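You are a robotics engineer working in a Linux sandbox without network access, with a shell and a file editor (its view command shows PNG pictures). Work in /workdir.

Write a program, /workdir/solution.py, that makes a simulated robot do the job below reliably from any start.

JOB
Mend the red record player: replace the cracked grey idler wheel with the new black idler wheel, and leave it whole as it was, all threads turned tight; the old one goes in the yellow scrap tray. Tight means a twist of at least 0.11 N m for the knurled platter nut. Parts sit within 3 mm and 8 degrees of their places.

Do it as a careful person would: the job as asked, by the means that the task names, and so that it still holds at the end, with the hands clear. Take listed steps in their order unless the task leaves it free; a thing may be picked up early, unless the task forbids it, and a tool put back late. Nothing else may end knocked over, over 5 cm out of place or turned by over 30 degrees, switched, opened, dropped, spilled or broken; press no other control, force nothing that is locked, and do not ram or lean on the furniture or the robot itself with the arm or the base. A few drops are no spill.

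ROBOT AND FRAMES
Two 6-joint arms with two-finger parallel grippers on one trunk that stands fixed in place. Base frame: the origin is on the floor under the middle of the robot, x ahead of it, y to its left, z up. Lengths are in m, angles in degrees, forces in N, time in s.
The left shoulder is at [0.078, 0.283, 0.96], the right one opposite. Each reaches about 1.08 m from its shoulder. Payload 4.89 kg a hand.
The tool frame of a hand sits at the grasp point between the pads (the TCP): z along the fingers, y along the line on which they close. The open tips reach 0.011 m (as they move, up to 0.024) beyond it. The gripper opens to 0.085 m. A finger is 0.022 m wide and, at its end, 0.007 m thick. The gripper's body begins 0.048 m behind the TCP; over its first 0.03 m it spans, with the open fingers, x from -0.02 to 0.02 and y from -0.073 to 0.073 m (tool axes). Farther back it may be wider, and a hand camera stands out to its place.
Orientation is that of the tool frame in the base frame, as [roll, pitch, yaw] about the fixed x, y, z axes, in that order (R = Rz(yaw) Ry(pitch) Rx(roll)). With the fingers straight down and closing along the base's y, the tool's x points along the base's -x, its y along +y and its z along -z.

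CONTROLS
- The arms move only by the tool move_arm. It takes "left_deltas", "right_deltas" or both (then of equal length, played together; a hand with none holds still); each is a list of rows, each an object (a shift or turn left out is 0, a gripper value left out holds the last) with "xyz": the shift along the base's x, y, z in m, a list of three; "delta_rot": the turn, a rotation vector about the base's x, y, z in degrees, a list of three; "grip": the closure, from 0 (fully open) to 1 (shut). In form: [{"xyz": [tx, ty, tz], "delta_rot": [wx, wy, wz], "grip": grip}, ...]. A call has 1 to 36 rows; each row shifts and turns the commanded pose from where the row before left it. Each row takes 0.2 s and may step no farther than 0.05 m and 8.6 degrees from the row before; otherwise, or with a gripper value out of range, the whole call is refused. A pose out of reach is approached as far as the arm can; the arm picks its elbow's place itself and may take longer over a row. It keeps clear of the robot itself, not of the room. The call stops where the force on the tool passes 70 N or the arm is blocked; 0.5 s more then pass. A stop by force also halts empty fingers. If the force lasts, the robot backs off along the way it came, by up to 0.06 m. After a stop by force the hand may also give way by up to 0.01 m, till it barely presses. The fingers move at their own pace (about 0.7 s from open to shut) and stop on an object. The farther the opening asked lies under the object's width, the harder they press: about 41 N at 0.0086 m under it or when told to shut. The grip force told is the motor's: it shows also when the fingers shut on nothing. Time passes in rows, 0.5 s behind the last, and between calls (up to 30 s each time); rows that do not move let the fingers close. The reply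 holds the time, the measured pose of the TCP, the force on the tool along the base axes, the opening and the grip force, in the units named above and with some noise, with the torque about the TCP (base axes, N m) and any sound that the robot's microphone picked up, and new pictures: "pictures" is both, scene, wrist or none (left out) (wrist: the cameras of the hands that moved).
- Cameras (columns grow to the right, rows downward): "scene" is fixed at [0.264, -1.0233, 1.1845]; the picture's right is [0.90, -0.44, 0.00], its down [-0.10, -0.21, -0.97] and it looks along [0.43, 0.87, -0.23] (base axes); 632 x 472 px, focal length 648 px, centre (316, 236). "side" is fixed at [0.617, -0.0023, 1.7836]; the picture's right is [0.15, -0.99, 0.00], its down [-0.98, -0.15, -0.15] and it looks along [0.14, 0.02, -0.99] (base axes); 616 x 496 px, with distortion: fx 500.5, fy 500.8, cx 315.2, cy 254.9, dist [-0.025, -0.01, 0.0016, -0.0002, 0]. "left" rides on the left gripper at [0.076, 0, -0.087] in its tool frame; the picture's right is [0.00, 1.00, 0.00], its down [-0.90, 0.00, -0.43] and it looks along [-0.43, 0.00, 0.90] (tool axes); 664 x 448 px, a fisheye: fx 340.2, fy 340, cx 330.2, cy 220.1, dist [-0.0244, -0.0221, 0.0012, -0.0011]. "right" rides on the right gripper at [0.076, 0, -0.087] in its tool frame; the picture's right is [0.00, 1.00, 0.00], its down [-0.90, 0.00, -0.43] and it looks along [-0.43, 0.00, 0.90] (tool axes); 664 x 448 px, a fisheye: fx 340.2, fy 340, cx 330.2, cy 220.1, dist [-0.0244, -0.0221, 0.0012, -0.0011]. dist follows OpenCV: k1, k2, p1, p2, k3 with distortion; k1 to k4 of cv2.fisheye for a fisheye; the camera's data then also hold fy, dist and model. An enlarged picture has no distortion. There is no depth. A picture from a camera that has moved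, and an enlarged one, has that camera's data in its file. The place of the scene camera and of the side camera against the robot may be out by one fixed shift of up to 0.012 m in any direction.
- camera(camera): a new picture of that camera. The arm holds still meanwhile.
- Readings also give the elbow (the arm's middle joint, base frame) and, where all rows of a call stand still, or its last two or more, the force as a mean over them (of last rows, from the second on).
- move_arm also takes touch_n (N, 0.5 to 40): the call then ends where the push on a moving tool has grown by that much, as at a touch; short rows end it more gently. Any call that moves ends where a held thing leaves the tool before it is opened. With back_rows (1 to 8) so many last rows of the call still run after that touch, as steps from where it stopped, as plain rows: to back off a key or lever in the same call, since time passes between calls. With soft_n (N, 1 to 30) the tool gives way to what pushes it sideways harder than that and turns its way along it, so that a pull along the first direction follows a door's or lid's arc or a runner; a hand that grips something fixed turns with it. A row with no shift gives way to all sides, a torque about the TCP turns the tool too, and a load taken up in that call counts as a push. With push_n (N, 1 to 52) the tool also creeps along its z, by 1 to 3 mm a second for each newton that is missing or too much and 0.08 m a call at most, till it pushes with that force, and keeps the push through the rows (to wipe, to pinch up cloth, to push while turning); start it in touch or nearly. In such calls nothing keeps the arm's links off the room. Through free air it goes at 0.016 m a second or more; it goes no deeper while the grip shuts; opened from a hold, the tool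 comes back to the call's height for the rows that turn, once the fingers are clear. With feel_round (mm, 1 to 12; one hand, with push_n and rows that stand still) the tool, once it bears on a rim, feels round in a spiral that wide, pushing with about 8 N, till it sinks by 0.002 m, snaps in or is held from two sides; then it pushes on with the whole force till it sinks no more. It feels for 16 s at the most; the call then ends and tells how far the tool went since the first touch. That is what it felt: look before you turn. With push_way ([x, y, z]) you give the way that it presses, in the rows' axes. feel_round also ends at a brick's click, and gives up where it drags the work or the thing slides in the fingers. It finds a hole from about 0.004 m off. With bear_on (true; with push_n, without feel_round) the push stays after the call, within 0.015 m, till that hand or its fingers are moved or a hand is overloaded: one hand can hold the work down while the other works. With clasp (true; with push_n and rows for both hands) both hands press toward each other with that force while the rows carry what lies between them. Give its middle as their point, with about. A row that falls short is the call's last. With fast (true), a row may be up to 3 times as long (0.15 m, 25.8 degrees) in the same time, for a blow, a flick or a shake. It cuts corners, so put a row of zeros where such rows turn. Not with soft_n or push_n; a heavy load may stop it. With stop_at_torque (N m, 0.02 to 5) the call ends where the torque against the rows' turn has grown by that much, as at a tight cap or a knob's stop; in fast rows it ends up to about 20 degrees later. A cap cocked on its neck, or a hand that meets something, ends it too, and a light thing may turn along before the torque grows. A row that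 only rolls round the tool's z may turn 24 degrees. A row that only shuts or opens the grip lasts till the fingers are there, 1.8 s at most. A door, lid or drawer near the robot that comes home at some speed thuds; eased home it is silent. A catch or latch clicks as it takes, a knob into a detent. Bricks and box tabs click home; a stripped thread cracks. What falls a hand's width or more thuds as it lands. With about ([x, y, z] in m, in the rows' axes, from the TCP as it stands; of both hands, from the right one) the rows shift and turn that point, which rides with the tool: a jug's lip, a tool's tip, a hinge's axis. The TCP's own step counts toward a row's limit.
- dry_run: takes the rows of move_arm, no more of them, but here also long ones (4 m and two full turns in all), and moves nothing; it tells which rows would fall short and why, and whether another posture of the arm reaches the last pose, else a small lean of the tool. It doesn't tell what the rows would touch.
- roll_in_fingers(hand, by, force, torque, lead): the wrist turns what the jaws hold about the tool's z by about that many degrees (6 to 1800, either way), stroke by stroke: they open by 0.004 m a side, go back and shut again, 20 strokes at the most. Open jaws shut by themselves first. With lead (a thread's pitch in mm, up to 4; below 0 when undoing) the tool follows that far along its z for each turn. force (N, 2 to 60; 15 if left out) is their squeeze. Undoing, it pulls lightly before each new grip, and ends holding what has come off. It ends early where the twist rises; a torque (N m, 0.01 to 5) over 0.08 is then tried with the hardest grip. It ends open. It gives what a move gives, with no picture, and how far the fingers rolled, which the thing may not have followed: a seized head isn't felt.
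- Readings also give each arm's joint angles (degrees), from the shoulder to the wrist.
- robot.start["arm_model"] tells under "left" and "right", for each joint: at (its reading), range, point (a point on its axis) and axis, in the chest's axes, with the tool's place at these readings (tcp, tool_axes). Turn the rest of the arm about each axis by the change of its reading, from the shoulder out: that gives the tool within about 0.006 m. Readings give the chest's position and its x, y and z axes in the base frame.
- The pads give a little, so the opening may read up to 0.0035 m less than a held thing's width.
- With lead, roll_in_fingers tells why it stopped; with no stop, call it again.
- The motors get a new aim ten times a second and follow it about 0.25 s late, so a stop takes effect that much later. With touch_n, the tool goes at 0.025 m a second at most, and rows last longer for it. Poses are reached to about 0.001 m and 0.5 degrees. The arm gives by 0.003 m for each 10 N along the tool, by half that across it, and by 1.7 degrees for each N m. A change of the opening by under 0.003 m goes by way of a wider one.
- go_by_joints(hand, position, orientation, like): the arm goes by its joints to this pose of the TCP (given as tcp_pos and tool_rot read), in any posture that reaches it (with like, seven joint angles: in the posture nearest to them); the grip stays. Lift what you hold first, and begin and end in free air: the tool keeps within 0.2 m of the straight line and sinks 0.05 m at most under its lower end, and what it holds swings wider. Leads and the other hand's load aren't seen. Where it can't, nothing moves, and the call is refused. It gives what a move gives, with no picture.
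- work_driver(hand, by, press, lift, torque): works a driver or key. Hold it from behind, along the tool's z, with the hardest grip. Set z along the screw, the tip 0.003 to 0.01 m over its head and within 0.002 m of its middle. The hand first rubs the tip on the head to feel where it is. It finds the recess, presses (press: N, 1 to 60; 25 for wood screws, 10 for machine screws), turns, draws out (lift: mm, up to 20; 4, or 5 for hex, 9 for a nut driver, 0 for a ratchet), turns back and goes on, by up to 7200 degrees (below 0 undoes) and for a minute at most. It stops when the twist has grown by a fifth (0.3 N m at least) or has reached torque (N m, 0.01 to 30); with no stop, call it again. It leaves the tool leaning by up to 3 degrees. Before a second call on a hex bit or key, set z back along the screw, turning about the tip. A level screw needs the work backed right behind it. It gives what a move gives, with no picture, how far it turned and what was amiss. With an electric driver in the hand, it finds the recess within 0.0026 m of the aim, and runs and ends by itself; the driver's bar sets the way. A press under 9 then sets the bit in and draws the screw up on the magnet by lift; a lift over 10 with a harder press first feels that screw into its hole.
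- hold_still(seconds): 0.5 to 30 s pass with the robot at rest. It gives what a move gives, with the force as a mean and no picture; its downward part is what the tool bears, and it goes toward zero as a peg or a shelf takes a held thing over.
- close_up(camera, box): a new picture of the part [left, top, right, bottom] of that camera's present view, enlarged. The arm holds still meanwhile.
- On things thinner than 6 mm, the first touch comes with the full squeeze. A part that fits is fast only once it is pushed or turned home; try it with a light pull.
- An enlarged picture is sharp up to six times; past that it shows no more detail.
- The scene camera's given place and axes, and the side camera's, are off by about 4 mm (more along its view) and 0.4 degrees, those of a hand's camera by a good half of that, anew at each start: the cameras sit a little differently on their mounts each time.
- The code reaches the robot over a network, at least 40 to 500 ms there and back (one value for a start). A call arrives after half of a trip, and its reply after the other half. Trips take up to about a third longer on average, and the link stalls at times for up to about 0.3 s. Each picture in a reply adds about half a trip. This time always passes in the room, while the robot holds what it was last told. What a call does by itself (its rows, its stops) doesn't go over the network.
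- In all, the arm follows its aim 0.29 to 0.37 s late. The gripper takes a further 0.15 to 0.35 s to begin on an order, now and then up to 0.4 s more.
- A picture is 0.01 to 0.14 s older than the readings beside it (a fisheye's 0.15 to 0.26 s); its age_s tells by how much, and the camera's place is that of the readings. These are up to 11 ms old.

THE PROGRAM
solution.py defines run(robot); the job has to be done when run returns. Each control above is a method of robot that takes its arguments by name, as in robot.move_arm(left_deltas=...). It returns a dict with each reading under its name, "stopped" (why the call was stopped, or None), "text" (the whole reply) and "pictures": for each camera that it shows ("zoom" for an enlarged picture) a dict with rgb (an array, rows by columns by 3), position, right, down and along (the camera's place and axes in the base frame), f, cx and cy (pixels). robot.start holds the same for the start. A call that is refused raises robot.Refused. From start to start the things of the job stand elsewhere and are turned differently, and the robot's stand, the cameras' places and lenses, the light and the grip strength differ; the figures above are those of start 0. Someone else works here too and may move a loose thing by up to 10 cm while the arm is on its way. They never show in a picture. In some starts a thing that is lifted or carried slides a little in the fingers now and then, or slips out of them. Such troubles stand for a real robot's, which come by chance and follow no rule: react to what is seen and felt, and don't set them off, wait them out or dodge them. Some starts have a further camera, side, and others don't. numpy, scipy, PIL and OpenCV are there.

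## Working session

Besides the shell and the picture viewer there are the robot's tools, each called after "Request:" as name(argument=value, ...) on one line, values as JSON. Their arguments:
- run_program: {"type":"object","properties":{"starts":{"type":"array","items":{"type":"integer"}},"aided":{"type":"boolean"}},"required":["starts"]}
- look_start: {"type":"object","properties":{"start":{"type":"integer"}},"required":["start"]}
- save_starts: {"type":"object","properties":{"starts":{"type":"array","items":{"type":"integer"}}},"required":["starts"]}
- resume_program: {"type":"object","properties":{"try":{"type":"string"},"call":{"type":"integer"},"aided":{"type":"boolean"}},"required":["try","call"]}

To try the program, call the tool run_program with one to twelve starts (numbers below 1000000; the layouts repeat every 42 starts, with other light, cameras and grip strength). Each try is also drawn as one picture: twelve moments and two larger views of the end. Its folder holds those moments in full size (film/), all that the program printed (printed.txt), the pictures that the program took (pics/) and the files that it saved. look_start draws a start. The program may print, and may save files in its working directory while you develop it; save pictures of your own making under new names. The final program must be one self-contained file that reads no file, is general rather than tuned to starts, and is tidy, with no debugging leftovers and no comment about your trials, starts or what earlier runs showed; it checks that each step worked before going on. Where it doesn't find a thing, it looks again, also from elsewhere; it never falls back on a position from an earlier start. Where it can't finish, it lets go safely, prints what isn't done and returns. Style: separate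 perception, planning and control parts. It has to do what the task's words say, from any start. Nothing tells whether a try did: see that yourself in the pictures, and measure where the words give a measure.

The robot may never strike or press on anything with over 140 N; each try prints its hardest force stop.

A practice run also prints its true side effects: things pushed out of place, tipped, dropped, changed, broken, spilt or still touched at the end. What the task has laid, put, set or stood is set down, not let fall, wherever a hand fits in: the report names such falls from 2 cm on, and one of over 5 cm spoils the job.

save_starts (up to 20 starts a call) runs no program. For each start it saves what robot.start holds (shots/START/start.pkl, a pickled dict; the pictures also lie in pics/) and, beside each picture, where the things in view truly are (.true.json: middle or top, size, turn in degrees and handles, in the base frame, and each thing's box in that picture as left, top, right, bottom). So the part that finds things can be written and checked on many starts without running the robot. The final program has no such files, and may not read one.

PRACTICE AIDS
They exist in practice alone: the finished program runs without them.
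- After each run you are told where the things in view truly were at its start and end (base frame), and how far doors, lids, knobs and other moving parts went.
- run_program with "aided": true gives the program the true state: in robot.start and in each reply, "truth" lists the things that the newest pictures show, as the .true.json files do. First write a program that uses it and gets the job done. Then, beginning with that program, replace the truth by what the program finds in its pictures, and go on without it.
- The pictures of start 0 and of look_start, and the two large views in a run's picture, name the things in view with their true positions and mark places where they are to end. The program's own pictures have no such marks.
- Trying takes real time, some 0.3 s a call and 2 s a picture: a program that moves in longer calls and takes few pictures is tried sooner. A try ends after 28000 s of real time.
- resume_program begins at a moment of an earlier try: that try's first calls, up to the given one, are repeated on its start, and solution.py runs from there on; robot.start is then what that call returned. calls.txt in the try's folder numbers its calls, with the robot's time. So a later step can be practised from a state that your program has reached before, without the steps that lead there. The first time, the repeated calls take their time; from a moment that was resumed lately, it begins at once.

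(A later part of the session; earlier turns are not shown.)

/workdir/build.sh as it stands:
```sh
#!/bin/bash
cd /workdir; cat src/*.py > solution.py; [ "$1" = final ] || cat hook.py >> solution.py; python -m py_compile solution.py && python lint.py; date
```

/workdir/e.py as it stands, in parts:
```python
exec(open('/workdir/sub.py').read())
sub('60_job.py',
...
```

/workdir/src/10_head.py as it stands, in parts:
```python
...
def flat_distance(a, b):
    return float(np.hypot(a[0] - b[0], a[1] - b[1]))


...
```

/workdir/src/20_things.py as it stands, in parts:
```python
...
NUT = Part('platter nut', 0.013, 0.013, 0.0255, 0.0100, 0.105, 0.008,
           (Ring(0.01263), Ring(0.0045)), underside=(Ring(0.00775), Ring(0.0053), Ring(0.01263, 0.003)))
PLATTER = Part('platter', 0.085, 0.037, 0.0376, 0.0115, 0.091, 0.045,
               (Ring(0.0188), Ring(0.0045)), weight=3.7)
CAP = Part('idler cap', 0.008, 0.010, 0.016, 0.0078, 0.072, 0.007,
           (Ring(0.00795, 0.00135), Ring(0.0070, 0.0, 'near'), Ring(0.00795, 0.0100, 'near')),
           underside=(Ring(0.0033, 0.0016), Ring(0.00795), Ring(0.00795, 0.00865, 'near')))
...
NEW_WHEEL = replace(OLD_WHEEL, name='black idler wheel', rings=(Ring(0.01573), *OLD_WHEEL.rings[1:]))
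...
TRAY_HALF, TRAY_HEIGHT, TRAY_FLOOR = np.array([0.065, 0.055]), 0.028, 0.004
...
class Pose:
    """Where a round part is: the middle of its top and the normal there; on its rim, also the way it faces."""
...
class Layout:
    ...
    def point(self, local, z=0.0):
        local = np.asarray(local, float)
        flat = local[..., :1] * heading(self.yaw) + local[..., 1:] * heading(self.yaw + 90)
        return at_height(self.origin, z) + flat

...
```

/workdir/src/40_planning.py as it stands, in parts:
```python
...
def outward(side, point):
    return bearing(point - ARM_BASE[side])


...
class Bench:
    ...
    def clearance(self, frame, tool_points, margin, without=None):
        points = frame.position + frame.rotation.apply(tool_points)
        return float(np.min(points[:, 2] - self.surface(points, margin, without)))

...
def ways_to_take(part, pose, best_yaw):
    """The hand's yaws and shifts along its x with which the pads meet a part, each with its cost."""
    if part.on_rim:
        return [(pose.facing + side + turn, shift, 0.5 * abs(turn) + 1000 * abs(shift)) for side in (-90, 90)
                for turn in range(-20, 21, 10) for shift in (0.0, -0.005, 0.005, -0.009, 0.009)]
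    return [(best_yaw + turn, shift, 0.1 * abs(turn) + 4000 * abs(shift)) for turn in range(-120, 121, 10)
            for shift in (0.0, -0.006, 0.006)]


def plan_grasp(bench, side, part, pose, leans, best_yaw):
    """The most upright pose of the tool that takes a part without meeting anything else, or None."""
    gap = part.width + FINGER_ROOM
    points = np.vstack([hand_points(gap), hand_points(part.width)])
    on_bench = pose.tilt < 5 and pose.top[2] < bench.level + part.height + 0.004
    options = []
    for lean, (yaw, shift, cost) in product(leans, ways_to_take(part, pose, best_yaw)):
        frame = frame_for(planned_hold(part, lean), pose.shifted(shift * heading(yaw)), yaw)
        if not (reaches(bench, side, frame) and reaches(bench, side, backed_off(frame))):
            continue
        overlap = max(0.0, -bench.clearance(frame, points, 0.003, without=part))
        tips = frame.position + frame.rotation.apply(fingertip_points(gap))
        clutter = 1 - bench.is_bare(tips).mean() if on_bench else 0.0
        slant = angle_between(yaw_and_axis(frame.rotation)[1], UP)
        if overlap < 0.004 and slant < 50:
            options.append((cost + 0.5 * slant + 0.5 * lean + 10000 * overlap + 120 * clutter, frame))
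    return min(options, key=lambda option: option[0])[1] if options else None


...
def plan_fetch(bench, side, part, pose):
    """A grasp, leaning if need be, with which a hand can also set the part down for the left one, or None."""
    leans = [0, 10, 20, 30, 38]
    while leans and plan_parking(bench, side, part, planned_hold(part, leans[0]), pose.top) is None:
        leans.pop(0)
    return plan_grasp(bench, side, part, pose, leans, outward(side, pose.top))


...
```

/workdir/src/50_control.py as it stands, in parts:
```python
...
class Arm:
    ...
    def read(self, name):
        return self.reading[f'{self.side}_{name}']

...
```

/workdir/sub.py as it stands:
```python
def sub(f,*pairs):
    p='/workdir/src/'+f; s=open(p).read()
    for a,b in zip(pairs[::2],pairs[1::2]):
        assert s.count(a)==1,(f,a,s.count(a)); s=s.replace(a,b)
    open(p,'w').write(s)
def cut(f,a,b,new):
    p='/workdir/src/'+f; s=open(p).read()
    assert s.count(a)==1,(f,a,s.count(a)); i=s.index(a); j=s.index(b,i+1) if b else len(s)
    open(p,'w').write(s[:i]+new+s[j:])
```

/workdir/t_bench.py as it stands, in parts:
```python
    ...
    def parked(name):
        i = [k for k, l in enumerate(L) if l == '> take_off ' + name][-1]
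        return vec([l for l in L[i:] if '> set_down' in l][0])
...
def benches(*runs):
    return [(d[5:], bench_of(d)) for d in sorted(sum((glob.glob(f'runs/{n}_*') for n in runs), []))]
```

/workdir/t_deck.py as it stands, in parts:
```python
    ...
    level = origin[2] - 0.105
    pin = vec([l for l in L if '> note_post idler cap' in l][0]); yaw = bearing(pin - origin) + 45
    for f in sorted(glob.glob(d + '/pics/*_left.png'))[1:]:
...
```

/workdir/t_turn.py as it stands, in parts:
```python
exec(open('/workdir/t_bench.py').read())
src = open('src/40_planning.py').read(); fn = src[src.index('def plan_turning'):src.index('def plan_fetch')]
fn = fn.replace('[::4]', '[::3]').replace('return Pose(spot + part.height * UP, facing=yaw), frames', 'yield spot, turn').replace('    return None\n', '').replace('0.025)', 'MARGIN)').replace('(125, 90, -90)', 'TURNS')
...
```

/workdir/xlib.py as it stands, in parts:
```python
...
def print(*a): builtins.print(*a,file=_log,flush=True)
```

View /workdir/m.png

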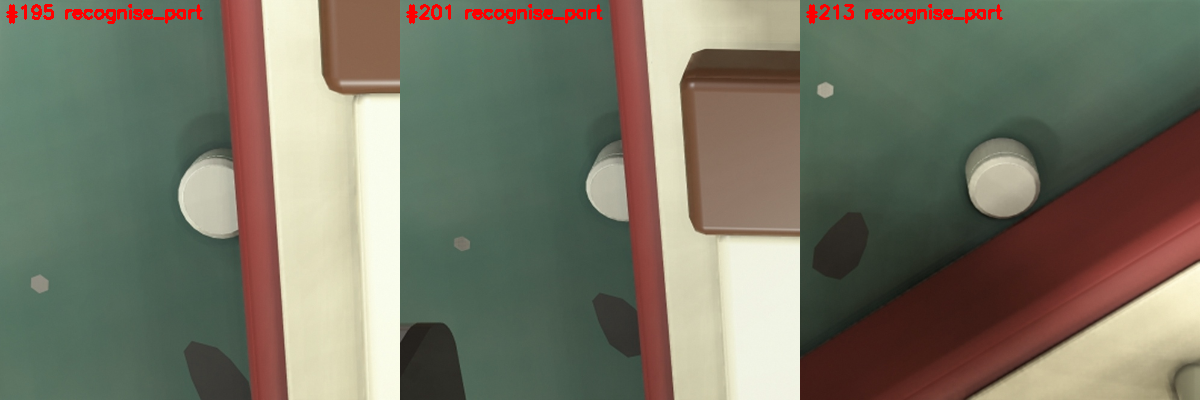

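```bash
cd /workdir && cat > t_side.py <<'EOF'
exec(open('/workdir/t_bench.py').read())
import collections
rng = np.random.default_rng(1)
B = benches('045', '046')[::3]
res = collections.defaultdict(collections.Counter); t0 = time.time()
for name, b in B:
    for part in (CAP, NUT, NEW_WHEEL):
        for kind in ('case', 'tray out', 'tray in'):
            for k in range(5 if kind == 'case' else 2):
                b.places = {PLATTER: b.parked[PLATTER]}
                lay, c, h = (b.player, np.array([0.032, 0]), np.array([0.135, 0.108])) if kind == 'case' else (b.tray, np.zeros(2), TRAY_HALF)
                ax, s = rng.integers(2), rng.choice([-1, 1]); n = np.zeros(2); n[ax] = s
                out = part.radius + rng.uniform(0, 0.002)
                if kind == 'tray in': h = h - 0.003 - out; out = 0
                p = c + n * (h + out) + n[::-1] * h * rng.uniform(-1, 1)
                pose = Pose(lay.point(p, b.level + part.height + (TRAY_FLOOR if kind == 'tray in' else 0)))
                if flat_distance(pose.top, b.parked[PLATTER].top) < 0.12: continue
                b.places[part] = pose
                how = 'left' if plan_grasp(b, 'left', part, pose, [0], b.work_yaw) else 'fetch' if any(plan_fetch(b, s_, part, pose) for s_ in ('right', 'left')) else 'NONE'
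                res[part.name, kind][how] += 1
                if how == 'NONE' and len(sys.argv) > 1: print(name, part.name, kind, (p * 1000).round(), (pose.top * 1000).round())
for k, v in res.items(): print(k, dict(v))
print(time.time() - t0)
EOF
sed -i "s/pin = vec(\[l for l in L if '> note_post idler cap'/pin = vec([l for l in L if 'note_post idler cap'/" t_deck.py; timeout 570 python t_side.py v
```

```text
045_start2040 idler cap case [ 11. 117.] [917. 124. 740.]
045_start2040 idler cap case [176.  11.] [761.   6. 740.]
045_start2040 idler cap case [  85. -118.] [671. 135. 740.]
045_start2040 idler cap tray in [-53. -41.] [ 649. -110.  744.]
045_start2040 black idler wheel tray in [-32. -29.] [ 666. -128.  743.]
045_start2043 idler cap case [120. 116.] [1046.  229.  740.]
045_start2043 idler cap case [175. -22.] [922. 146. 740.]
045_start2043 idler cap case [  53. -117.] [805. 246. 740.]
045_start2043 platter nut case [-34. 121.] [1019.  380.  743.]
045_start2043 platter nut case [182.  49.] [993. 154. 743.]
045_start2043 black idler wheel case [145. 131.] [1066.  208.  739.]
045_start2043 black idler wheel tray in [39. 28.] [768.   9. 743.]
045_start2046 idler cap case [176.   5.] [806.  50. 740.]
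045_start2046 idler cap case [ -87. -117.] [777. 339. 740.]
045_start2046 idler cap case [  64. -117.] [728. 196. 740.]
045_start2046 idler cap tray in [53. 30.] [ 789. -162.  744.]
045_start2046 black idler wheel tray in [-36.  28.] [766. -75. 743.]
045_start2046 black idler wheel tray in [-39.  24.] [761. -73. 743.]
045_start2059 idler cap case [-32. 117.] [974. 252. 740.]
045_start2059 idler cap case [ -33. -116.] [778. 376. 740.]
045_start2059 idler cap case [-112.   74.] [981. 342. 740.]
045_start2059 idler cap case [-111.   90.] [994. 333. 740.]
045_start2059 idler cap tray in [-44.  44.] [811.  19. 744.]
045_start2059 idler cap tray in [-17.  42.] [811.  -8. 744.]
045_start2059 platter nut case [-71. 122.] [1000.  282.  743.]
045_start2059 platter nut tray in [-45. -39.] [728.  14. 747.]
045_start2059 black idler wheel tray in [-40.  17.] [784.  13. 743.]
045_start2059 black idler wheel tray in [ 38. -28.] [745. -68. 743.]
046_start2062 idler cap case [175.  66.] [985.  13. 740.]
046_start2062 idler cap tray in [ 23. -42.] [ 806. -142.  744.]
046_start2062 platter nut case [-21. 122.] [999. 217. 743.]
046_start2062 platter nut case [120. 121.] [1027.   78.  743.]
046_start2062 platter nut case [182.  36.] [956.   1. 743.]
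046_start2062 platter nut tray in [-49. -36.] [ 781. -210.  747.]
046_start2062 black idler wheel case [191. 104.] [1025.    6.  739.]
046_start2062 black idler wheel tray in [-35. -28.] [ 777. -195.  743.]
046_start2065 idler cap case [  21. -117.] [745. 275. 740.]
046_start2065 idler cap tray in [  9. -43.] [ 793. -112.  744.]
046_start2065 platter nut case [-117.   78.] [975. 337. 743.]
046_start2065 platter nut case [-67. 122.] [1000.  276.  743.]
046_start2065 platter nut tray in [ 47. -37.] [799. -74. 747.]
046_start2065 black idler wheel case [114. 131.] [946. 102. 739.]
046_start2068 idler cap case [-111.   41.] [995. 223. 740.]
046_start2068 idler cap case [135. 117.] [903. -18. 740.]
046_start2068 idler cap case [ -43. -117.] [829. 267. 740.]
046_start2068 idler cap case [176. -17.] [773.  32. 740.]
046_start2068 idler cap tray in [-44.  43.] [812. -94. 744.]
046_start2068 platter nut case [  7. 122.] [987.  80. 743.]
046_start2068 platter nut case [-117.    0.] [967. 253. 743.]
046_start2068 platter nut tray in [-44. -37.] [ 736. -121.  747.]
046_start2068 platter nut tray in [32. 39.] [ 834. -167.  747.]
046_start2068 black idler wheel case [ 90. 132.] [943.   9. 739.]
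046_start2068 black idler wheel tray in [-27. -30.] [ 749. -135.  743.]
046_start2071 idler cap case [110. 117.] [965. 177. 740.]
046_start2071 idler cap case [-112.   28.] [744. 268. 740.]
046_start2071 idler cap tray in [53. 42.] [ 719. -110.  744.]
046_start2071 idler cap tray in [-53.  27.] [ 692. -214.  744.]
046_start2071 platter nut case [ 83. 122.] [950. 199. 743.]
046_start2071 platter nut case [180. -73.] [884.  -8. 743.]
046_start2071 platter nut tray in [ 48. -35.] [ 789. -145.  747.]
046_start2071 platter nut tray in [-48. -27.] [ 744. -231.  747.]
('idler cap', 'case') {'fetch': 8, 'NONE': 21, 'left': 2}
('idler cap', 'tray out') {'fetch': 7, 'left': 9}
('idler cap', 'tray in') {'NONE': 9, 'fetch': 6, 'left': 1}
('platter nut', 'case') {'left': 16, 'NONE': 12, 'fetch': 3}
('platter nut', 'tray out') {'fetch': 8, 'left': 8}
('platter nut', 'tray in') {'left': 7, 'fetch': 2, 'NONE': 7}
('black idler wheel', 'case') {'left': 21, 'NONE': 4, 'fetch': 9}
('black idler wheel', 'tray out') {'left': 10, 'fetch': 6}
('black idler wheel', 'tray in') {'NONE': 8, 'left': 4, 'fetch': 4}
67.52419757843018
```

```bash
cd /workdir && python - <<'EOF'
exec(open('/workdir/sub.py').read())
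sub('40_planning.py',
"for shift in (0.0, -0.006, 0.006)]", "for shift in (0.0, -0.005, 0.005, -0.008, 0.008)]",
"def plan_grasp(bench, side, part, pose, leans, best_yaw):", "def plan_grasp(bench, side, part, pose, leans, best_yaw, margin=0.003):",
"-bench.clearance(frame, points, 0.003, without=part))", "-bench.clearance(frame, points, margin, without=part))",
"""    return plan_grasp(bench, side, part, pose, leans, outward(side, pose.top))
""",
"""    yaw = bench.work_yaw + round(outward(side, pose.top) - bench.work_yaw, -1)
    return plan_grasp(bench, side, part, pose, leans, yaw) or plan_grasp(bench, side, part, pose, leans, yaw, 0.0008)
""")
EOF
./build.sh; timeout 570 python t_side.py v
```

```text
unused: [] long lines: [] lines 1670
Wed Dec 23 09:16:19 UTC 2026
045_start2040 black idler wheel tray in [-32. -29.] [ 666. -128.  743.]
045_start2043 idler cap case [120. 116.] [1046.  229.  740.]
045_start2043 platter nut case [182.  49.] [993. 154. 743.]
045_start2046 idler cap tray in [53. 30.] [ 789. -162.  744.]
045_start2046 black idler wheel tray in [-39.  24.] [761. -73. 743.]
045_start2059 idler cap case [-32. 117.] [974. 252. 740.]
045_start2059 idler cap case [-112.   74.] [981. 342. 740.]
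045_start2059 idler cap tray in [-44.  44.] [811.  19. 744.]
045_start2059 platter nut tray in [-45. -39.] [728.  14. 747.]
046_start2062 idler cap case [175.  66.] [985.  13. 740.]
046_start2062 platter nut case [120. 121.] [1027.   78.  743.]
046_start2062 black idler wheel case [191. 104.] [1025.    6.  739.]
046_start2065 black idler wheel case [114. 131.] [946. 102. 739.]
046_start2068 idler cap case [-111.   41.] [995. 223. 740.]
046_start2068 idler cap case [135. 117.] [903. -18. 740.]
046_start2068 idler cap tray in [-44.  43.] [812. -94. 744.]
046_start2071 idler cap case [110. 117.] [965. 177. 740.]
046_start2071 idler cap tray in [53. 42.] [ 719. -110.  744.]
046_start2071 platter nut tray in [ 48. -35.] [ 789. -145.  747.]
('idler cap', 'case') {'left': 14, 'fetch': 10, 'NONE': 7}
('idler cap', 'tray out') {'left': 15, 'fetch': 1}
('idler cap', 'tray in') {'fetch': 4, 'left': 8, 'NONE': 4}
('platter nut', 'case') {'left': 16, 'fetch': 13, 'NONE': 2}
('platter nut', 'tray out') {'fetch': 8, 'left': 8}
('platter nut', 'tray in') {'left': 7, 'fetch': 7, 'NONE': 2}
('black idler wheel', 'case') {'left': 21, 'fetch': 11, 'NONE': 2}
('black idler wheel', 'tray out') {'left': 10, 'fetch': 6}
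('black idler wheel', 'tray in') {'NONE': 2, 'left': 4, 'fetch': 10}
118.38376021385193
```

```bash
cd /workdir && ./build.sh && wc -l solution.py src/*.py && cat build.sh
```

```text
unused: [] long lines: [] lines 1670
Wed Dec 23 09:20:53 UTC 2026
  1755 solution.py
    54 src/10_head.py
   114 src/20_things.py
   393 src/30_perception.py
   395 src/40_planning.py
   153 src/50_control.py
   561 src/60_job.py
  3425 total
#!/bin/bash
cd /workdir; cat src/*.py > solution.py; [ "$1" = final ] || cat hook.py >> solution.py; python -m py_compile solution.py && python lint.py; date
```

```bash
cd /workdir && cat src/10_head.py src/20_things.py src/30_perception.py
```

```text
"""Replace the idler wheel of the red record player.

The left hand does the repair: nut off, platter off, cap off, worn wheel into the
scrap tray, new wheel on, then cap, platter and nut back. The right hand brings the
new wheel within its reach. The file has four parts: what is known about the things,
perception, planning and control; the job itself comes last.
"""
from collections import defaultdict
from dataclasses import dataclass, field, replace
from functools import cached_property, partial, reduce
from itertools import chain, islice, product

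import cv2
import numpy as np
from scipy.optimize import least_squares
from scipy.spatial.transform import Rotation

UP = np.array([0.0, 0.0, 1.0])


def unit(v):
    return np.asarray(v, float) / np.linalg.norm(v)


def at_height(point, z):
    return np.array([point[0], point[1], z])


def heading(degrees):
    return np.array([np.cos(np.radians(degrees)), np.sin(np.radians(degrees)), 0.0])


def leaning(direction, degrees):
    """The vertical, tipped back so that fingers set against it point out along the direction."""
    return UP * np.cos(np.radians(degrees)) - heading(direction) * np.sin(np.radians(degrees))


def bearing(v):
    return float(np.degrees(np.arctan2(v[1], v[0])))


def angle_between(a, b):
    return float(np.degrees(np.arccos(np.clip(unit(a) @ unit(b), -1.0, 1.0))))


def flat_distance(a, b):
    return float(np.hypot(a[0] - b[0], a[1] - b[1]))


def across(axis):
    """Two unit vectors square to the axis and to each other."""
    u = unit(np.cross([0.0, 1.0, 0.0] if abs(axis[1]) < 0.9 else [1.0, 0.0, 0.0], axis))
    return u, np.cross(axis, u)


# =============================================================================
# The things: sizes in metres, heights above the bench
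# =============================================================================

@dataclass(frozen=True)
class Ring:
    """A circular edge of a part. side tells which half of it a camera sees well."""
    radius: float
    depth: float = 0.0
    side: str = 'all'


@dataclass(frozen=True)
class Part:
    name: str
    radius: float
    height: float
    width: float    # between the pads
    bite: float     # how far below its top the fingertips go
    seat: float     # height of its top when it is mounted
    entry: float    # how far above its seat it meets the pin or spindle
    rings: tuple
    weight: float = 0.0
    underside: tuple = ()   # its rings when it lies upside down; the first shows only then
    on_rim: bool = False

    @cached_property
    def edgewise(self):
        """The part as the fingers meet it when it stands on its rim."""
        return replace(self, height=2 * self.radius, width=self.height, bite=min(1.5 * self.radius, 0.016), on_rim=True)


NUT = Part('platter nut', 0.013, 0.013, 0.0255, 0.0100, 0.105, 0.008,
           (Ring(0.01263), Ring(0.0045)), underside=(Ring(0.00775), Ring(0.0053), Ring(0.01263, 0.003)))
PLATTER = Part('platter', 0.085, 0.037, 0.0376, 0.0115, 0.091, 0.045,
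               (Ring(0.0188), Ring(0.0045)), weight=3.7)
CAP = Part('idler cap', 0.008, 0.010, 0.016, 0.0078, 0.072, 0.007,
           (Ring(0.00795, 0.00135), Ring(0.0070, 0.0, 'near'), Ring(0.00795, 0.0100, 'near')),
           underside=(Ring(0.0033, 0.0016), Ring(0.00795), Ring(0.00795, 0.00865, 'near')))
OLD_WHEEL = Part('grey idler wheel', 0.022, 0.009, 0.044, 0.0080, 0.061, 0.017,
                 (Ring(0.0160), Ring(0.0045), Ring(0.0219, 0.0003, 'far')))
NEW_WHEEL = replace(OLD_WHEEL, name='black idler wheel', rings=(Ring(0.01573), *OLD_WHEEL.rings[1:]))

PLATTER_MAT = Ring(0.0825, 0.0137)
RIM_WIDTH = 0.0096  # much the same for nut, cap and wheels
THREAD_PITCH = 0.00125
NOMINAL_BENCH_HEIGHT = 0.73
BOARD_HEIGHT = 0.009
TRAY_HALF, TRAY_HEIGHT, TRAY_FLOOR = np.array([0.065, 0.055]), 0.028, 0.004

# The player, in axes along its edges that start at the spindle.
DECK_HEIGHT = 0.046
DECK_CENTRE, DECK_HALF = np.array([0.0325, 0.0]), np.array([0.1285, 0.100])
IDLER_PIN = np.array([0.042, -0.042])
PLAYER_BLOCKS = (  # centre, half sizes, rounding, top
    ((0.032, 0.0), (0.135, 0.108), 0.0, DECK_HEIGHT),   # case
    ((0.126, 0.005), (0.016, 0.082), 0.0, 0.100),       # tone arm
    ((0.098, -0.082), (0.0, 0.0), 0.012, 0.058),        # speed knob
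    ((0.047, -0.0165), (0.0, 0.0), 0.003, 0.063),       # motor shaft
    ((0.042, -0.042), (0.0, 0.0), 0.003, 0.068),        # idler pin
    ((0.0, 0.0), (0.0, 0.0), 0.009, 0.056),             # spindle collar
    ((0.0, 0.0), (0.0, 0.0), 0.004, 0.100),             # spindle
)


@dataclass
class Pose:
    """Where a round part is: the middle of its top and the normal there; on its rim, also the way it faces."""
    top: np.ndarray
    axis: np.ndarray = field(default_factory=UP.copy)
    upside_down: bool = False
    facing: float = 0.0

    @property
    def tilt(self):
        return angle_between(self.axis, UP)

    def shifted(self, by):
        return Pose(self.top + by, self.axis)


@dataclass
class Frame:
    """A pose of the tool."""
    position: np.ndarray
    rotation: Rotation

    def shifted(self, by):
        return Frame(self.position + by, self.rotation)

    def to_base(self, pose):
        return Pose(self.position + self.rotation.apply(pose.top), self.rotation.apply(pose.axis))

    def to_tool(self, pose):
        back = self.rotation.inv()
        return Pose(back.apply(pose.top - self.position), back.apply(pose.axis))


@dataclass
class Layout:
    """Axes on the bench: those of the player or of the tray."""
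    origin: np.ndarray
    yaw: float

    def point(self, local, z=0.0):
        local = np.asarray(local, float)
        flat = local[..., :1] * heading(self.yaw) + local[..., 1:] * heading(self.yaw + 90)
        return at_height(self.origin, z) + flat

    def local(self, points):
        offset = np.asarray(points)[..., :2] - self.origin[:2]
        return offset @ np.array([heading(self.yaw)[:2], heading(self.yaw + 90)[:2]]).T


# =============================================================================
# Perception
# =============================================================================

MIN_SUPPORT = 0.68
MIN_RIM_MATCH = 0.57
MIN_DECK_CONTRAST = 0.25


class View:
    """A picture with its camera. trim corrects the camera's place and axes, in its own axes."""

    def __init__(self, picture, trim=np.zeros(6)):
        self.picture = picture
        self.rgb = np.ascontiguousarray(picture['rgb'])
        told = Rotation.from_matrix(np.array([picture[k] for k in ('right', 'down', 'along')], float).T)
        self.position = np.array(picture['position'], float) + told.apply(trim[:3])
        self.axes = (told * Rotation.from_rotvec(trim[3:])).as_matrix()
        self.focal = np.array([picture['f'], picture.get('fy', picture['f'])], float)
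        self.centre = np.array([picture['cx'], picture['cy']], float)
        self.fisheye = picture['dist'] if picture.get('model') == 'fisheye' else None

    def project_local(self, local):
        xy, z = local[..., :2], local[..., 2:]
        if self.fisheye is None:
            flat, ahead = xy / np.maximum(z, 1e-6), z > 0
        else:
            r = np.linalg.norm(xy, axis=-1, keepdims=True) + 1e-12
            angle = np.arctan2(r, z)
            flat = xy / r * angle * np.polyval([*self.fisheye[::-1], 1.0], angle ** 2)
            ahead = angle < 0.97
        return np.where(ahead, flat * self.focal + self.centre, -1e4)

    def project(self, points):
        return self.project_local((np.asarray(points, float) - self.position) @ self.axes)

    def shows(self, points):
        pixels = self.project(points)
        return np.all((pixels >= 1) & (pixels <= np.array(self.rgb.shape[1::-1]) - 2), axis=-1)

    def sample(self, points):
        """The colours at a two-dimensional array of points; black outside the picture."""
        pixels = self.project(points).astype(np.float32)
        return cv2.remap(self.rgb.astype(np.float32), pixels[..., 0], pixels[..., 1], cv2.INTER_LINEAR)

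    def behind(self, point, z):
        """Where the line of sight to a point passes a height."""
        return self.position + (point - self.position) * (z - self.position[2]) / (point[2] - self.position[2])

    def pixel_size(self, point):
        return float(np.linalg.norm(point - self.position) / self.focal[0])


def plane_grid(centre, axis, half, step):
    u, v = across(axis)
    ticks = np.arange(-round(half / step), round(half / step) + 1) * step
    return centre + ticks[None, :, None] * u + ticks[:, None, None] * v


def ring_directions(view, pose, ring, count):
    """Outward directions along the stretch of a ring that the camera sees."""
    u, v = across(pose.axis)
    angles = np.linspace(0, 2 * np.pi, count, endpoint=False)[:, None]
    out = np.cos(angles) * u + np.sin(angles) * v
    to_camera = view.position - pose.top
    facing = out @ unit(to_camera - (to_camera @ pose.axis) * pose.axis + 1e-9 * u)
    return out[{'all': facing > -2, 'near': facing > 0.3, 'far': facing < 0.1}[ring.side]]


def edge_field(view, grid, step):
    """The picture's edges on a grid of points: cosine and sine of twice their angle, zero where there are none."""
    blur = max(1.0, 0.7 * view.pixel_size(grid[len(grid) // 2, len(grid) // 2]) / step)
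    image = cv2.GaussianBlur(np.sqrt(view.sample(grid) + 4.0), (0, 0), blur)
    gx, gy = (cv2.Sobel(image, cv2.CV_32F, *order) / 8 for order in ((1, 0), (0, 1)))
    inside = cv2.erode(view.shows(grid).astype(np.uint8), np.ones((7, 7), np.uint8))
    scale = inside / ((gx * gx + gy * gy).sum(2) + (0.25 / blur) ** 2)
    return (gx * gx - gy * gy).sum(2) * scale, (2 * gx * gy).sum(2) * scale


def outline_match(edges, points, normals):
    """How well an outline, given in grid steps, lies along the edges when it is centred on each cell."""
    size = int(np.ceil(np.abs(points).max())) + 1
    cells = tuple(np.round(points[:, ::-1]).astype(int).T + size)
    total = 0.0
    for layer, wanted in zip(edges, (normals[:, 0] ** 2 - normals[:, 1] ** 2, 2 * normals[:, 0] * normals[:, 1])):
        kernel = np.zeros((2 * size + 1,) * 2, np.float32)
        np.add.at(kernel, cells, wanted)
        total = total + cv2.filter2D(layer.astype(np.float32), -1, kernel, borderType=cv2.BORDER_CONSTANT)
    return total


def ring_map(view, rings, pose, half, step):
    """How well the rings match the picture's edges, for each place around a pose."""
    grid = plane_grid(pose.top, pose.axis, half + max(r.radius for r in rings) + 2 * step, step)
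    basis = np.array(across(pose.axis)).T
    edges = {depth: edge_field(view, grid - depth * pose.axis, step) for depth in {ring.depth for ring in rings}}
    total = weight = 0.0
    for ring in rings:
        out = ring_directions(view, pose, ring, 720) @ basis
        total = total + np.sqrt(ring.radius) * outline_match(edges[ring.depth], out * ring.radius / step, out)
        weight += np.sqrt(ring.radius) * len(out)
    keep = round(half / step)
    window = (slice(len(grid) // 2 - keep, len(grid) // 2 + keep + 1),) * 2
    return total[window] / weight, grid[window]


def ring_peaks(view, rings, pose, half, step, count=1, allowed=None):
    """The best matches around a pose, as (score, pose); allowed tells which points may be taken."""
    score, grid = ring_map(view, rings, pose, half, step)
    if allowed:
        score[~allowed(grid)] = -1
    peaks = []
    for _ in range(count):
        cell = np.unravel_index(np.argmax(score), score.shape)
        peaks.append((float(score[cell]), Pose(grid[cell].copy(), pose.axis)))
        score[np.linalg.norm(grid - grid[cell], axis=-1) < rings[0].radius] = -1
    return peaks


def ring_edges(view, pose, ring, span):
    """The edge next to a ring, all round: rays in the camera's axes, offsets and contrasts."""
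    out = ring_directions(view, pose, ring, 96)
    offsets = np.linspace(-span, span, 41)
    points = pose.top - ring.depth * pose.axis + out[:, None] * (ring.radius + offsets)[None, :, None]
    spacing = offsets[1] - offsets[0]
    blur = max(0.00012, view.pixel_size(pose.top))
    image = cv2.GaussianBlur(view.sample(points) ** 0.8, (0, 1), blur / spacing, borderType=cv2.BORDER_REPLICATE)
    slope = np.linalg.norm(np.gradient(image, axis=1), axis=2) * blur / spacing
    crest = slope >= cv2.dilate(slope, np.ones((1, 3), np.uint8))
    best = np.argmax(crest * slope / (slope + 0.7) * np.exp(-0.7 * (offsets / span) ** 2), axis=1)
    rows = np.arange(len(out))
    edge = points[rows, best]
    shown = view.shows(edge)
    rays = (edge - view.position) @ view.axes
    return rays[shown], offsets[best][shown], slope[rows, best][shown]


def ring_support(view, rings, pose):
    """The share of the rings along which an edge is seen where the pose puts it."""
    slack = max(0.0003, 1.2 * view.pixel_size(pose.top))
    found = expected = 0.0
    for ring in rings:
        _, offsets, contrast = ring_edges(view, pose, ring, 4 * slack)
        found += np.sqrt(ring.radius) * np.sum((np.abs(offsets) <= slack) & (contrast > 0.8))
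        expected += np.sqrt(ring.radius) * len(ring_directions(view, pose, ring, 96))
    return found / expected


def edge_misfits(view, pose, ring, rays, span):
    """Softened distances of edge points from a ring, scaled so that a ring counts as one reading."""
    centre = pose.top - ring.depth * pose.axis
    rays = rays @ view.axes.T
    hits = view.position + rays * ((centre - view.position) @ pose.axis / (rays @ pose.axis))[:, None]
    soft = max(span / 4, view.pixel_size(centre))
    misses = (np.linalg.norm(hits - centre, axis=1) - ring.radius) / soft
    return np.sign(misses) * np.sqrt(np.log1p(misses ** 2)) * soft / max(0.0003, 2 * view.pixel_size(centre))


def fit_pose(pictures, trim, rings, start, rise=0.0, tilt=0.0, calibrate=False):
    """Fit a part's pose to its edges in the pictures; gives the pose, its support and the trim.

    rise (m) and tilt (degrees) are how far the start may be off along and against its
    axis. With calibrate, the camera's trim is fitted as well.
    """
    u, v = across(start.axis)
    spread = np.array([0.005, 0.005, rise, *[np.radians(tilt)] * 2, *[0.0025] * 3, *[0.004] * 3])
    spread[5:] *= calibrate
    free = spread > 0

    def unpack(x):
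        p = np.zeros(len(spread))
        p[free] = x * spread[free]
        pose = Pose(start.top + p[0] * u + p[1] * v + p[2] * start.axis, unit(start.axis + p[3] * u + p[4] * v))
        return pose, trim + p[5:]

    x = np.zeros(free.sum())
    fixed_views = [View(picture, trim) for picture in pictures]

    def views_with(new_trim):
        return [View(picture, new_trim) for picture in pictures] if calibrate else fixed_views

    for span in (0.002, 0.0012, 0.0008, 0.0008):
        pose, new_trim = unpack(x)
        edges = []
        for index, view in enumerate(views_with(new_trim)):
            for ring in rings:
                rays, _, contrast = ring_edges(view, pose, ring, max(span, 2.5 * view.pixel_size(pose.top)))
                edges.append((index, ring, rays[contrast > 0.8]))

        def misfits(y):
            pose, new_trim = unpack(y)
            views = views_with(new_trim)
            return np.concatenate([y, *(edge_misfits(views[i], pose, ring, rays, span) for i, ring, rays in edges)])

        x = least_squares(misfits, x, diff_step=1e-4, max_nfev=25).x
    pose, new_trim = unpack(x)
    return pose, min(ring_support(view, rings, pose) for view in views_with(new_trim)), new_trim


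def calibrate_camera(pictures, trim, part, start, rise, tilt):
    """Fit a part's pose and the camera's trim to pictures taken with the hand turned several ways."""
    sighted = [ring_peaks(View(picture, trim), part.rings, start, 0.012, 0.0004)[0][1] for picture in pictures]
    rays = [View(picture, trim).axes.T @ (pose.top - View(picture, trim).position)
            for picture, pose in zip(pictures, sighted)]

    def misses(x):
        top = start.top + [x[0], x[1], 0.0]
        views = [View(picture, trim + np.append(x[2:], np.zeros(3))) for picture in pictures]
        return np.concatenate([0.1 * x[2:], *(np.cross(unit(view.axes @ ray), top - view.position)
                                             for view, ray in zip(views, rays))])

    x = least_squares(misses, np.zeros(5), x_scale=0.001).x
    return fit_pose(pictures, trim + np.append(x[2:], np.zeros(3)), part.rings,
                    start.shifted([x[0], x[1], 0.0]), rise, tilt, calibrate=True)


def band_colour(view, pose, inner, outer, depth=0.0):
    out = ring_directions(view, pose, Ring(outer), 48)
    points = pose.top - depth * pose.axis + out[:, None] * np.linspace(inner, outer, 4)[None, :, None]
    return np.median(view.sample(points).reshape(-1, 3), axis=0) + 1.0


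def has_colours_of(part, view, pose):
    if part is PLATTER:
        mat = band_colour(view, pose, 0.024, 0.030, PLATTER_MAT.depth)
        return mat[1] < 1.12 * mat[0] and mat.max() < 1.6 * mat.min()
    if part is CAP:
        face, ground = band_colour(view, pose, 0.005, 0.0065), band_colour(view, pose, 0.012, 0.016)
        return face.max() < 1.4 * face.min() and face.min() > 0.8 * ground.min()
    face = band_colour(view, pose, 0.006, 0.011)
    brass = face[2] < 0.7 * face[0] or face[0] > 200
    if part is NUT:
        return brass
    tyre = band_colour(view, pose, 0.0172, 0.0205)
    if part is NEW_WHEEL:
        return brass and tyre[:2].sum() < 0.75 * face[:2].sum()
    return tyre[1:].sum() > 0.95 * face[1:].sum() and face[2] < 0.95 * face[0] and tyre[1] < 1.15 * tyre[0]


def either_way_up(view, part, fit):
    """The pose that fit gives for a part's rings, or for those of its underside if that is what shows."""
    pose = part.underside and fit(part.underside)
    if pose and ring_support(view, part.underside[:1], pose) > MIN_SUPPORT:
        return replace(pose, upside_down=True)
    return fit(part.rings)


def follow_part(picture, trim, part, expected, half, rise, tilt):
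    """The pose of a part near where it is expected in an enlarged picture, flat if in doubt; or None."""
    view = View(picture, trim)

    def fit(rings):
        fits = [fit_pose([picture], trim, rings, ring_peaks(view, rings, guess, half, 0.0003)[0][1], rise, play)
                for guess, play in ((expected, tilt), (Pose(expected.top), 0.0))]
        good = [(support - min(0.01 * pose.tilt, 0.12), pose) for pose, support, _ in fits if support > MIN_SUPPORT]
        return max(good, key=lambda match: match[0])[1] if good else None

    return either_way_up(view, part, fit)


def best_fit(picture, trim, rings, guesses):
    """The pose at which rings fit best, starting from guesses that may be tilted wrongly, or None."""
    view = View(picture, trim)
    starts = [ring_peaks(view, rings, guess, 0.010, 0.0005)[0][1] for guess in guesses]
    pose, support, _ = max((fit_pose([picture], trim, rings, start, 0.004, 8.0) for start in starts),
                           key=lambda fit: fit[1] - 0.002 * angle_between(fit[0].axis, guesses[0].axis))
    return pose if support > MIN_SUPPORT else None


def recognise_part(picture, trim, part, guess):
    """The pose of a part, flat or tilted, if the enlarged picture shows that part and no other; else None."""
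    view = View(picture, trim)
    slants = ((0.0, 18), (0.025, 18), (0.0, 34), (0.035, 34)) if part is PLATTER else ((0.0, 18),)
    guesses = [guess, *(Pose(view.behind(guess.top, guess.top[2] + rise), leaning(direction, tilt))
                        for (rise, tilt), direction in product(slants, range(0, 360, 60)))]
    pose = either_way_up(view, part, lambda rings: best_fit(picture, trim, rings, guesses))
    return pose if pose and has_colours_of(part, view, pose) else None


def find_held_part(picture, trim, part, expected, closing):
    """The pose of a part between the pads, where it can slide, and turn about the closing line; or None."""
    turns = [Rotation.from_rotvec(tilt * closing, degrees=True) for tilt in (0, -12, 12, -24, 24)]
    pose = best_fit(picture, trim, part.rings, [Pose(expected.top, turn.apply(expected.axis)) for turn in turns])
    return Pose(pose.top, expected.axis) if pose and angle_between(pose.axis, expected.axis) < 3 else pose


def rim_outline(view, part, middle, facing):
    """Evenly spaced points and normals of the outline of a part on its rim, seen at the height of its middle."""
    angles = np.linspace(0, 2 * np.pi, 48, endpoint=False)[:, None]
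    circle = part.radius * (np.cos(angles) * heading(facing + 90) + np.sin(angles) * UP)
    rays = middle - view.position + np.vstack([circle + end * RIM_WIDTH / 2 * heading(facing) for end in (-1, 1)])
    seen = (view.position - middle + rays * (middle[2] - view.position[2]) / rays[:, 2:]) @ np.array(across(UP)).T
    corners = cv2.convexHull(seen.astype(np.float32))[:, 0]
    corners = np.vstack([corners, corners[:1]])
    lengths = np.append(0.0, np.cumsum(np.linalg.norm(np.diff(corners, axis=0), axis=1)))
    points = np.stack([np.interp(np.linspace(0, lengths[-1], 201), lengths, c) for c in corners.T], axis=1)
    sides = np.diff(points, axis=0)
    return points[:-1] + sides / 2, sides[:, ::-1] * [1, -1] / np.linalg.norm(sides, axis=1, keepdims=True)


def find_on_rim(view, part, expected):
    """The pose of a part that stands on its rim near where it is expected in an enlarged picture, or None."""
    step, middle = part.radius / 25, expected.top - part.radius * UP
    grid = plane_grid(middle, UP, 2 * part.radius + 0.012, step)
    edges = edge_field(view, grid, step)
    matches = []
    for facing in range(0, 180, 4):
        points, normals = rim_outline(view, part, middle, facing)
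        score = outline_match(edges, points / step, normals) / len(points)
        top = grid[np.unravel_index(np.argmax(score), score.shape)] + part.radius * UP
        matches.append((score.max(), Pose(top, facing=facing)))
    score, pose = max(matches, key=lambda match: match[0])
    rim = band_colour(view, pose, 0.001, 0.003)
    has_its_colour = rim[2] < 0.7 * rim[0] if part.name == NUT.name else rim.max() < 1.35 * rim.min()
    return pose if score > MIN_RIM_MATCH and has_its_colour else None


def spot_candidates(view, part, heights, may_hold):
    """Places in a wide picture where a part may lie with its top at one of these heights, best first."""
    rings = (PLATTER_MAT, part.rings[0]) if part is PLATTER else part.rings
    found = []
    for z in heights:
        ahead = view.behind(view.position + view.axes[:, 2], z)
        half = min(0.32, 1.1 * (view.position[2] - z))
        step = 0.0015 if part is PLATTER else 0.001
        peaks = ring_peaks(view, rings, Pose(ahead), half, step, 12, lambda points: may_hold(part, points))
        found += [(score, pose) for score, pose in peaks if score > 0.2 and has_colours_of(part, view, pose)]
    kept = []
    for _, pose in sorted(found, key=lambda peak: -peak[0]):
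        if all(np.linalg.norm(view.project(pose.top) - view.project(other.top)) > 8 for other in kept):
            kept.append(pose)
    return kept


def deck_contrast(view, spindles, yaw, level, reach=0.0045):
    """For each place of the spindle: how well the outline of the pale deck, set against its dark case, fits."""
    along = np.linspace(-0.95, 0.95, 40)
    outline = np.concatenate([np.stack([along, np.full(40, s)], 1)[:, ::order] for s in (-1, 1) for order in (1, -1)])
    outward = np.where(np.abs(outline) == 1, outline, 0.0)
    edge, axes = DECK_CENTRE + outline * DECK_HALF, Layout(np.zeros(3), yaw)
    places = np.reshape(spindles, (-1, 1, 3)) * [1, 1, 0]
    inner, outer = (view.sample(places + axes.point(edge + gap * outward, level + DECK_HEIGHT)) + 10.0
                    for gap in (-reach, reach))
    pale = inner[..., 1] < 1.15 * inner[..., 0]
    return (np.clip(np.log(inner[..., 1] / outer[..., 1]), 0.0, 0.6) * pale).mean(1)


def find_player_yaw(view, spindle, level):
    return float(max(range(-180, 180), key=lambda yaw: deck_contrast(view, spindle, yaw, level)[0]))


def find_player_again(view, last, level):
    """The player's place and turn, from the outline of its deck, if that is near where it was; else None."""
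    found, contrast = last, 0.0
    for step, count in ((0.006, 20), (0.001, 4), (0.0005, 4), (0.0002, 4)):
        spindles = plane_grid(found.origin, UP, count * step, step).reshape(-1, 3)
        yaws = found.yaw + np.arange(-count, count + 1) * 500 * step
        scores = np.array([deck_contrast(view, spindles, yaw, level, min(0.001 + step, 0.0045)) for yaw in yaws])
        turn, place = np.unravel_index(np.argmax(scores), scores.shape)
        found, contrast = Layout(spindles[place], yaws[turn]), scores[turn, place]
    return found if contrast > MIN_DECK_CONTRAST else None


def find_tray(view, level):
    """The tray's middle and turn, from its yellow outline, or None."""
    step, z = 0.002, level + TRAY_HEIGHT / 2
    grid = plane_grid(at_height(view.position + [0.1, 0.0, 0.0], z), UP, 0.4, step)
    red, green, blue = np.moveaxis(view.sample(grid) + 1.0, -1, 0)
    yellow = ((np.minimum(red, green) - blue) / np.maximum(red, green) > 0.42) & (green > 0.62 * red)
    yellow = cv2.morphologyEx(yellow.astype(np.uint8), cv2.MORPH_CLOSE, np.ones((3, 3), np.uint8))
    for contour in sorted(cv2.findContours(yellow, cv2.RETR_EXTERNAL, cv2.CHAIN_APPROX_SIMPLE)[0],
                          key=lambda c: -cv2.contourArea(cv2.convexHull(c)))[:3]:
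        corners = cv2.boxPoints(cv2.minAreaRect(contour)) * step @ np.array(across(UP)) + grid[0, 0]
        centre = corners.mean(0)
        parallax = (centre - view.position) / (view.position[2] - z) * TRAY_HEIGHT * [1, 1, 0]
        sides = [corners[1] - corners[0], corners[2] - corners[1]]
        sizes = [np.linalg.norm(side) - abs(parallax @ unit(side + 1e-9)) for side in sides]
        if np.all(np.abs(np.sort(sizes)[::-1] - 2 * TRAY_HALF) < 0.014):
            return Layout(centre, bearing(sides[int(np.argmax(sizes))]))
    return None


def bare_bench(view, points):
    """Which points of a grid on the bench are seen to be its bare green mat."""
    red, green, _ = np.moveaxis(cv2.blur(view.rgb, (3, 3)).astype(np.float32) + 3.0, -1, 0)
    greenness = np.log(green / red)[green > 30]
    if np.sum(greenness > 0.1) < 500:
        return np.zeros(points.shape[:2], bool)
    limit = np.median(greenness[greenness > 0.1]) * 0.45
    red, green, _ = np.moveaxis(view.sample(points) + 3.0, -1, 0)
    return (np.log(green / red) > limit) & (green > 30)
```

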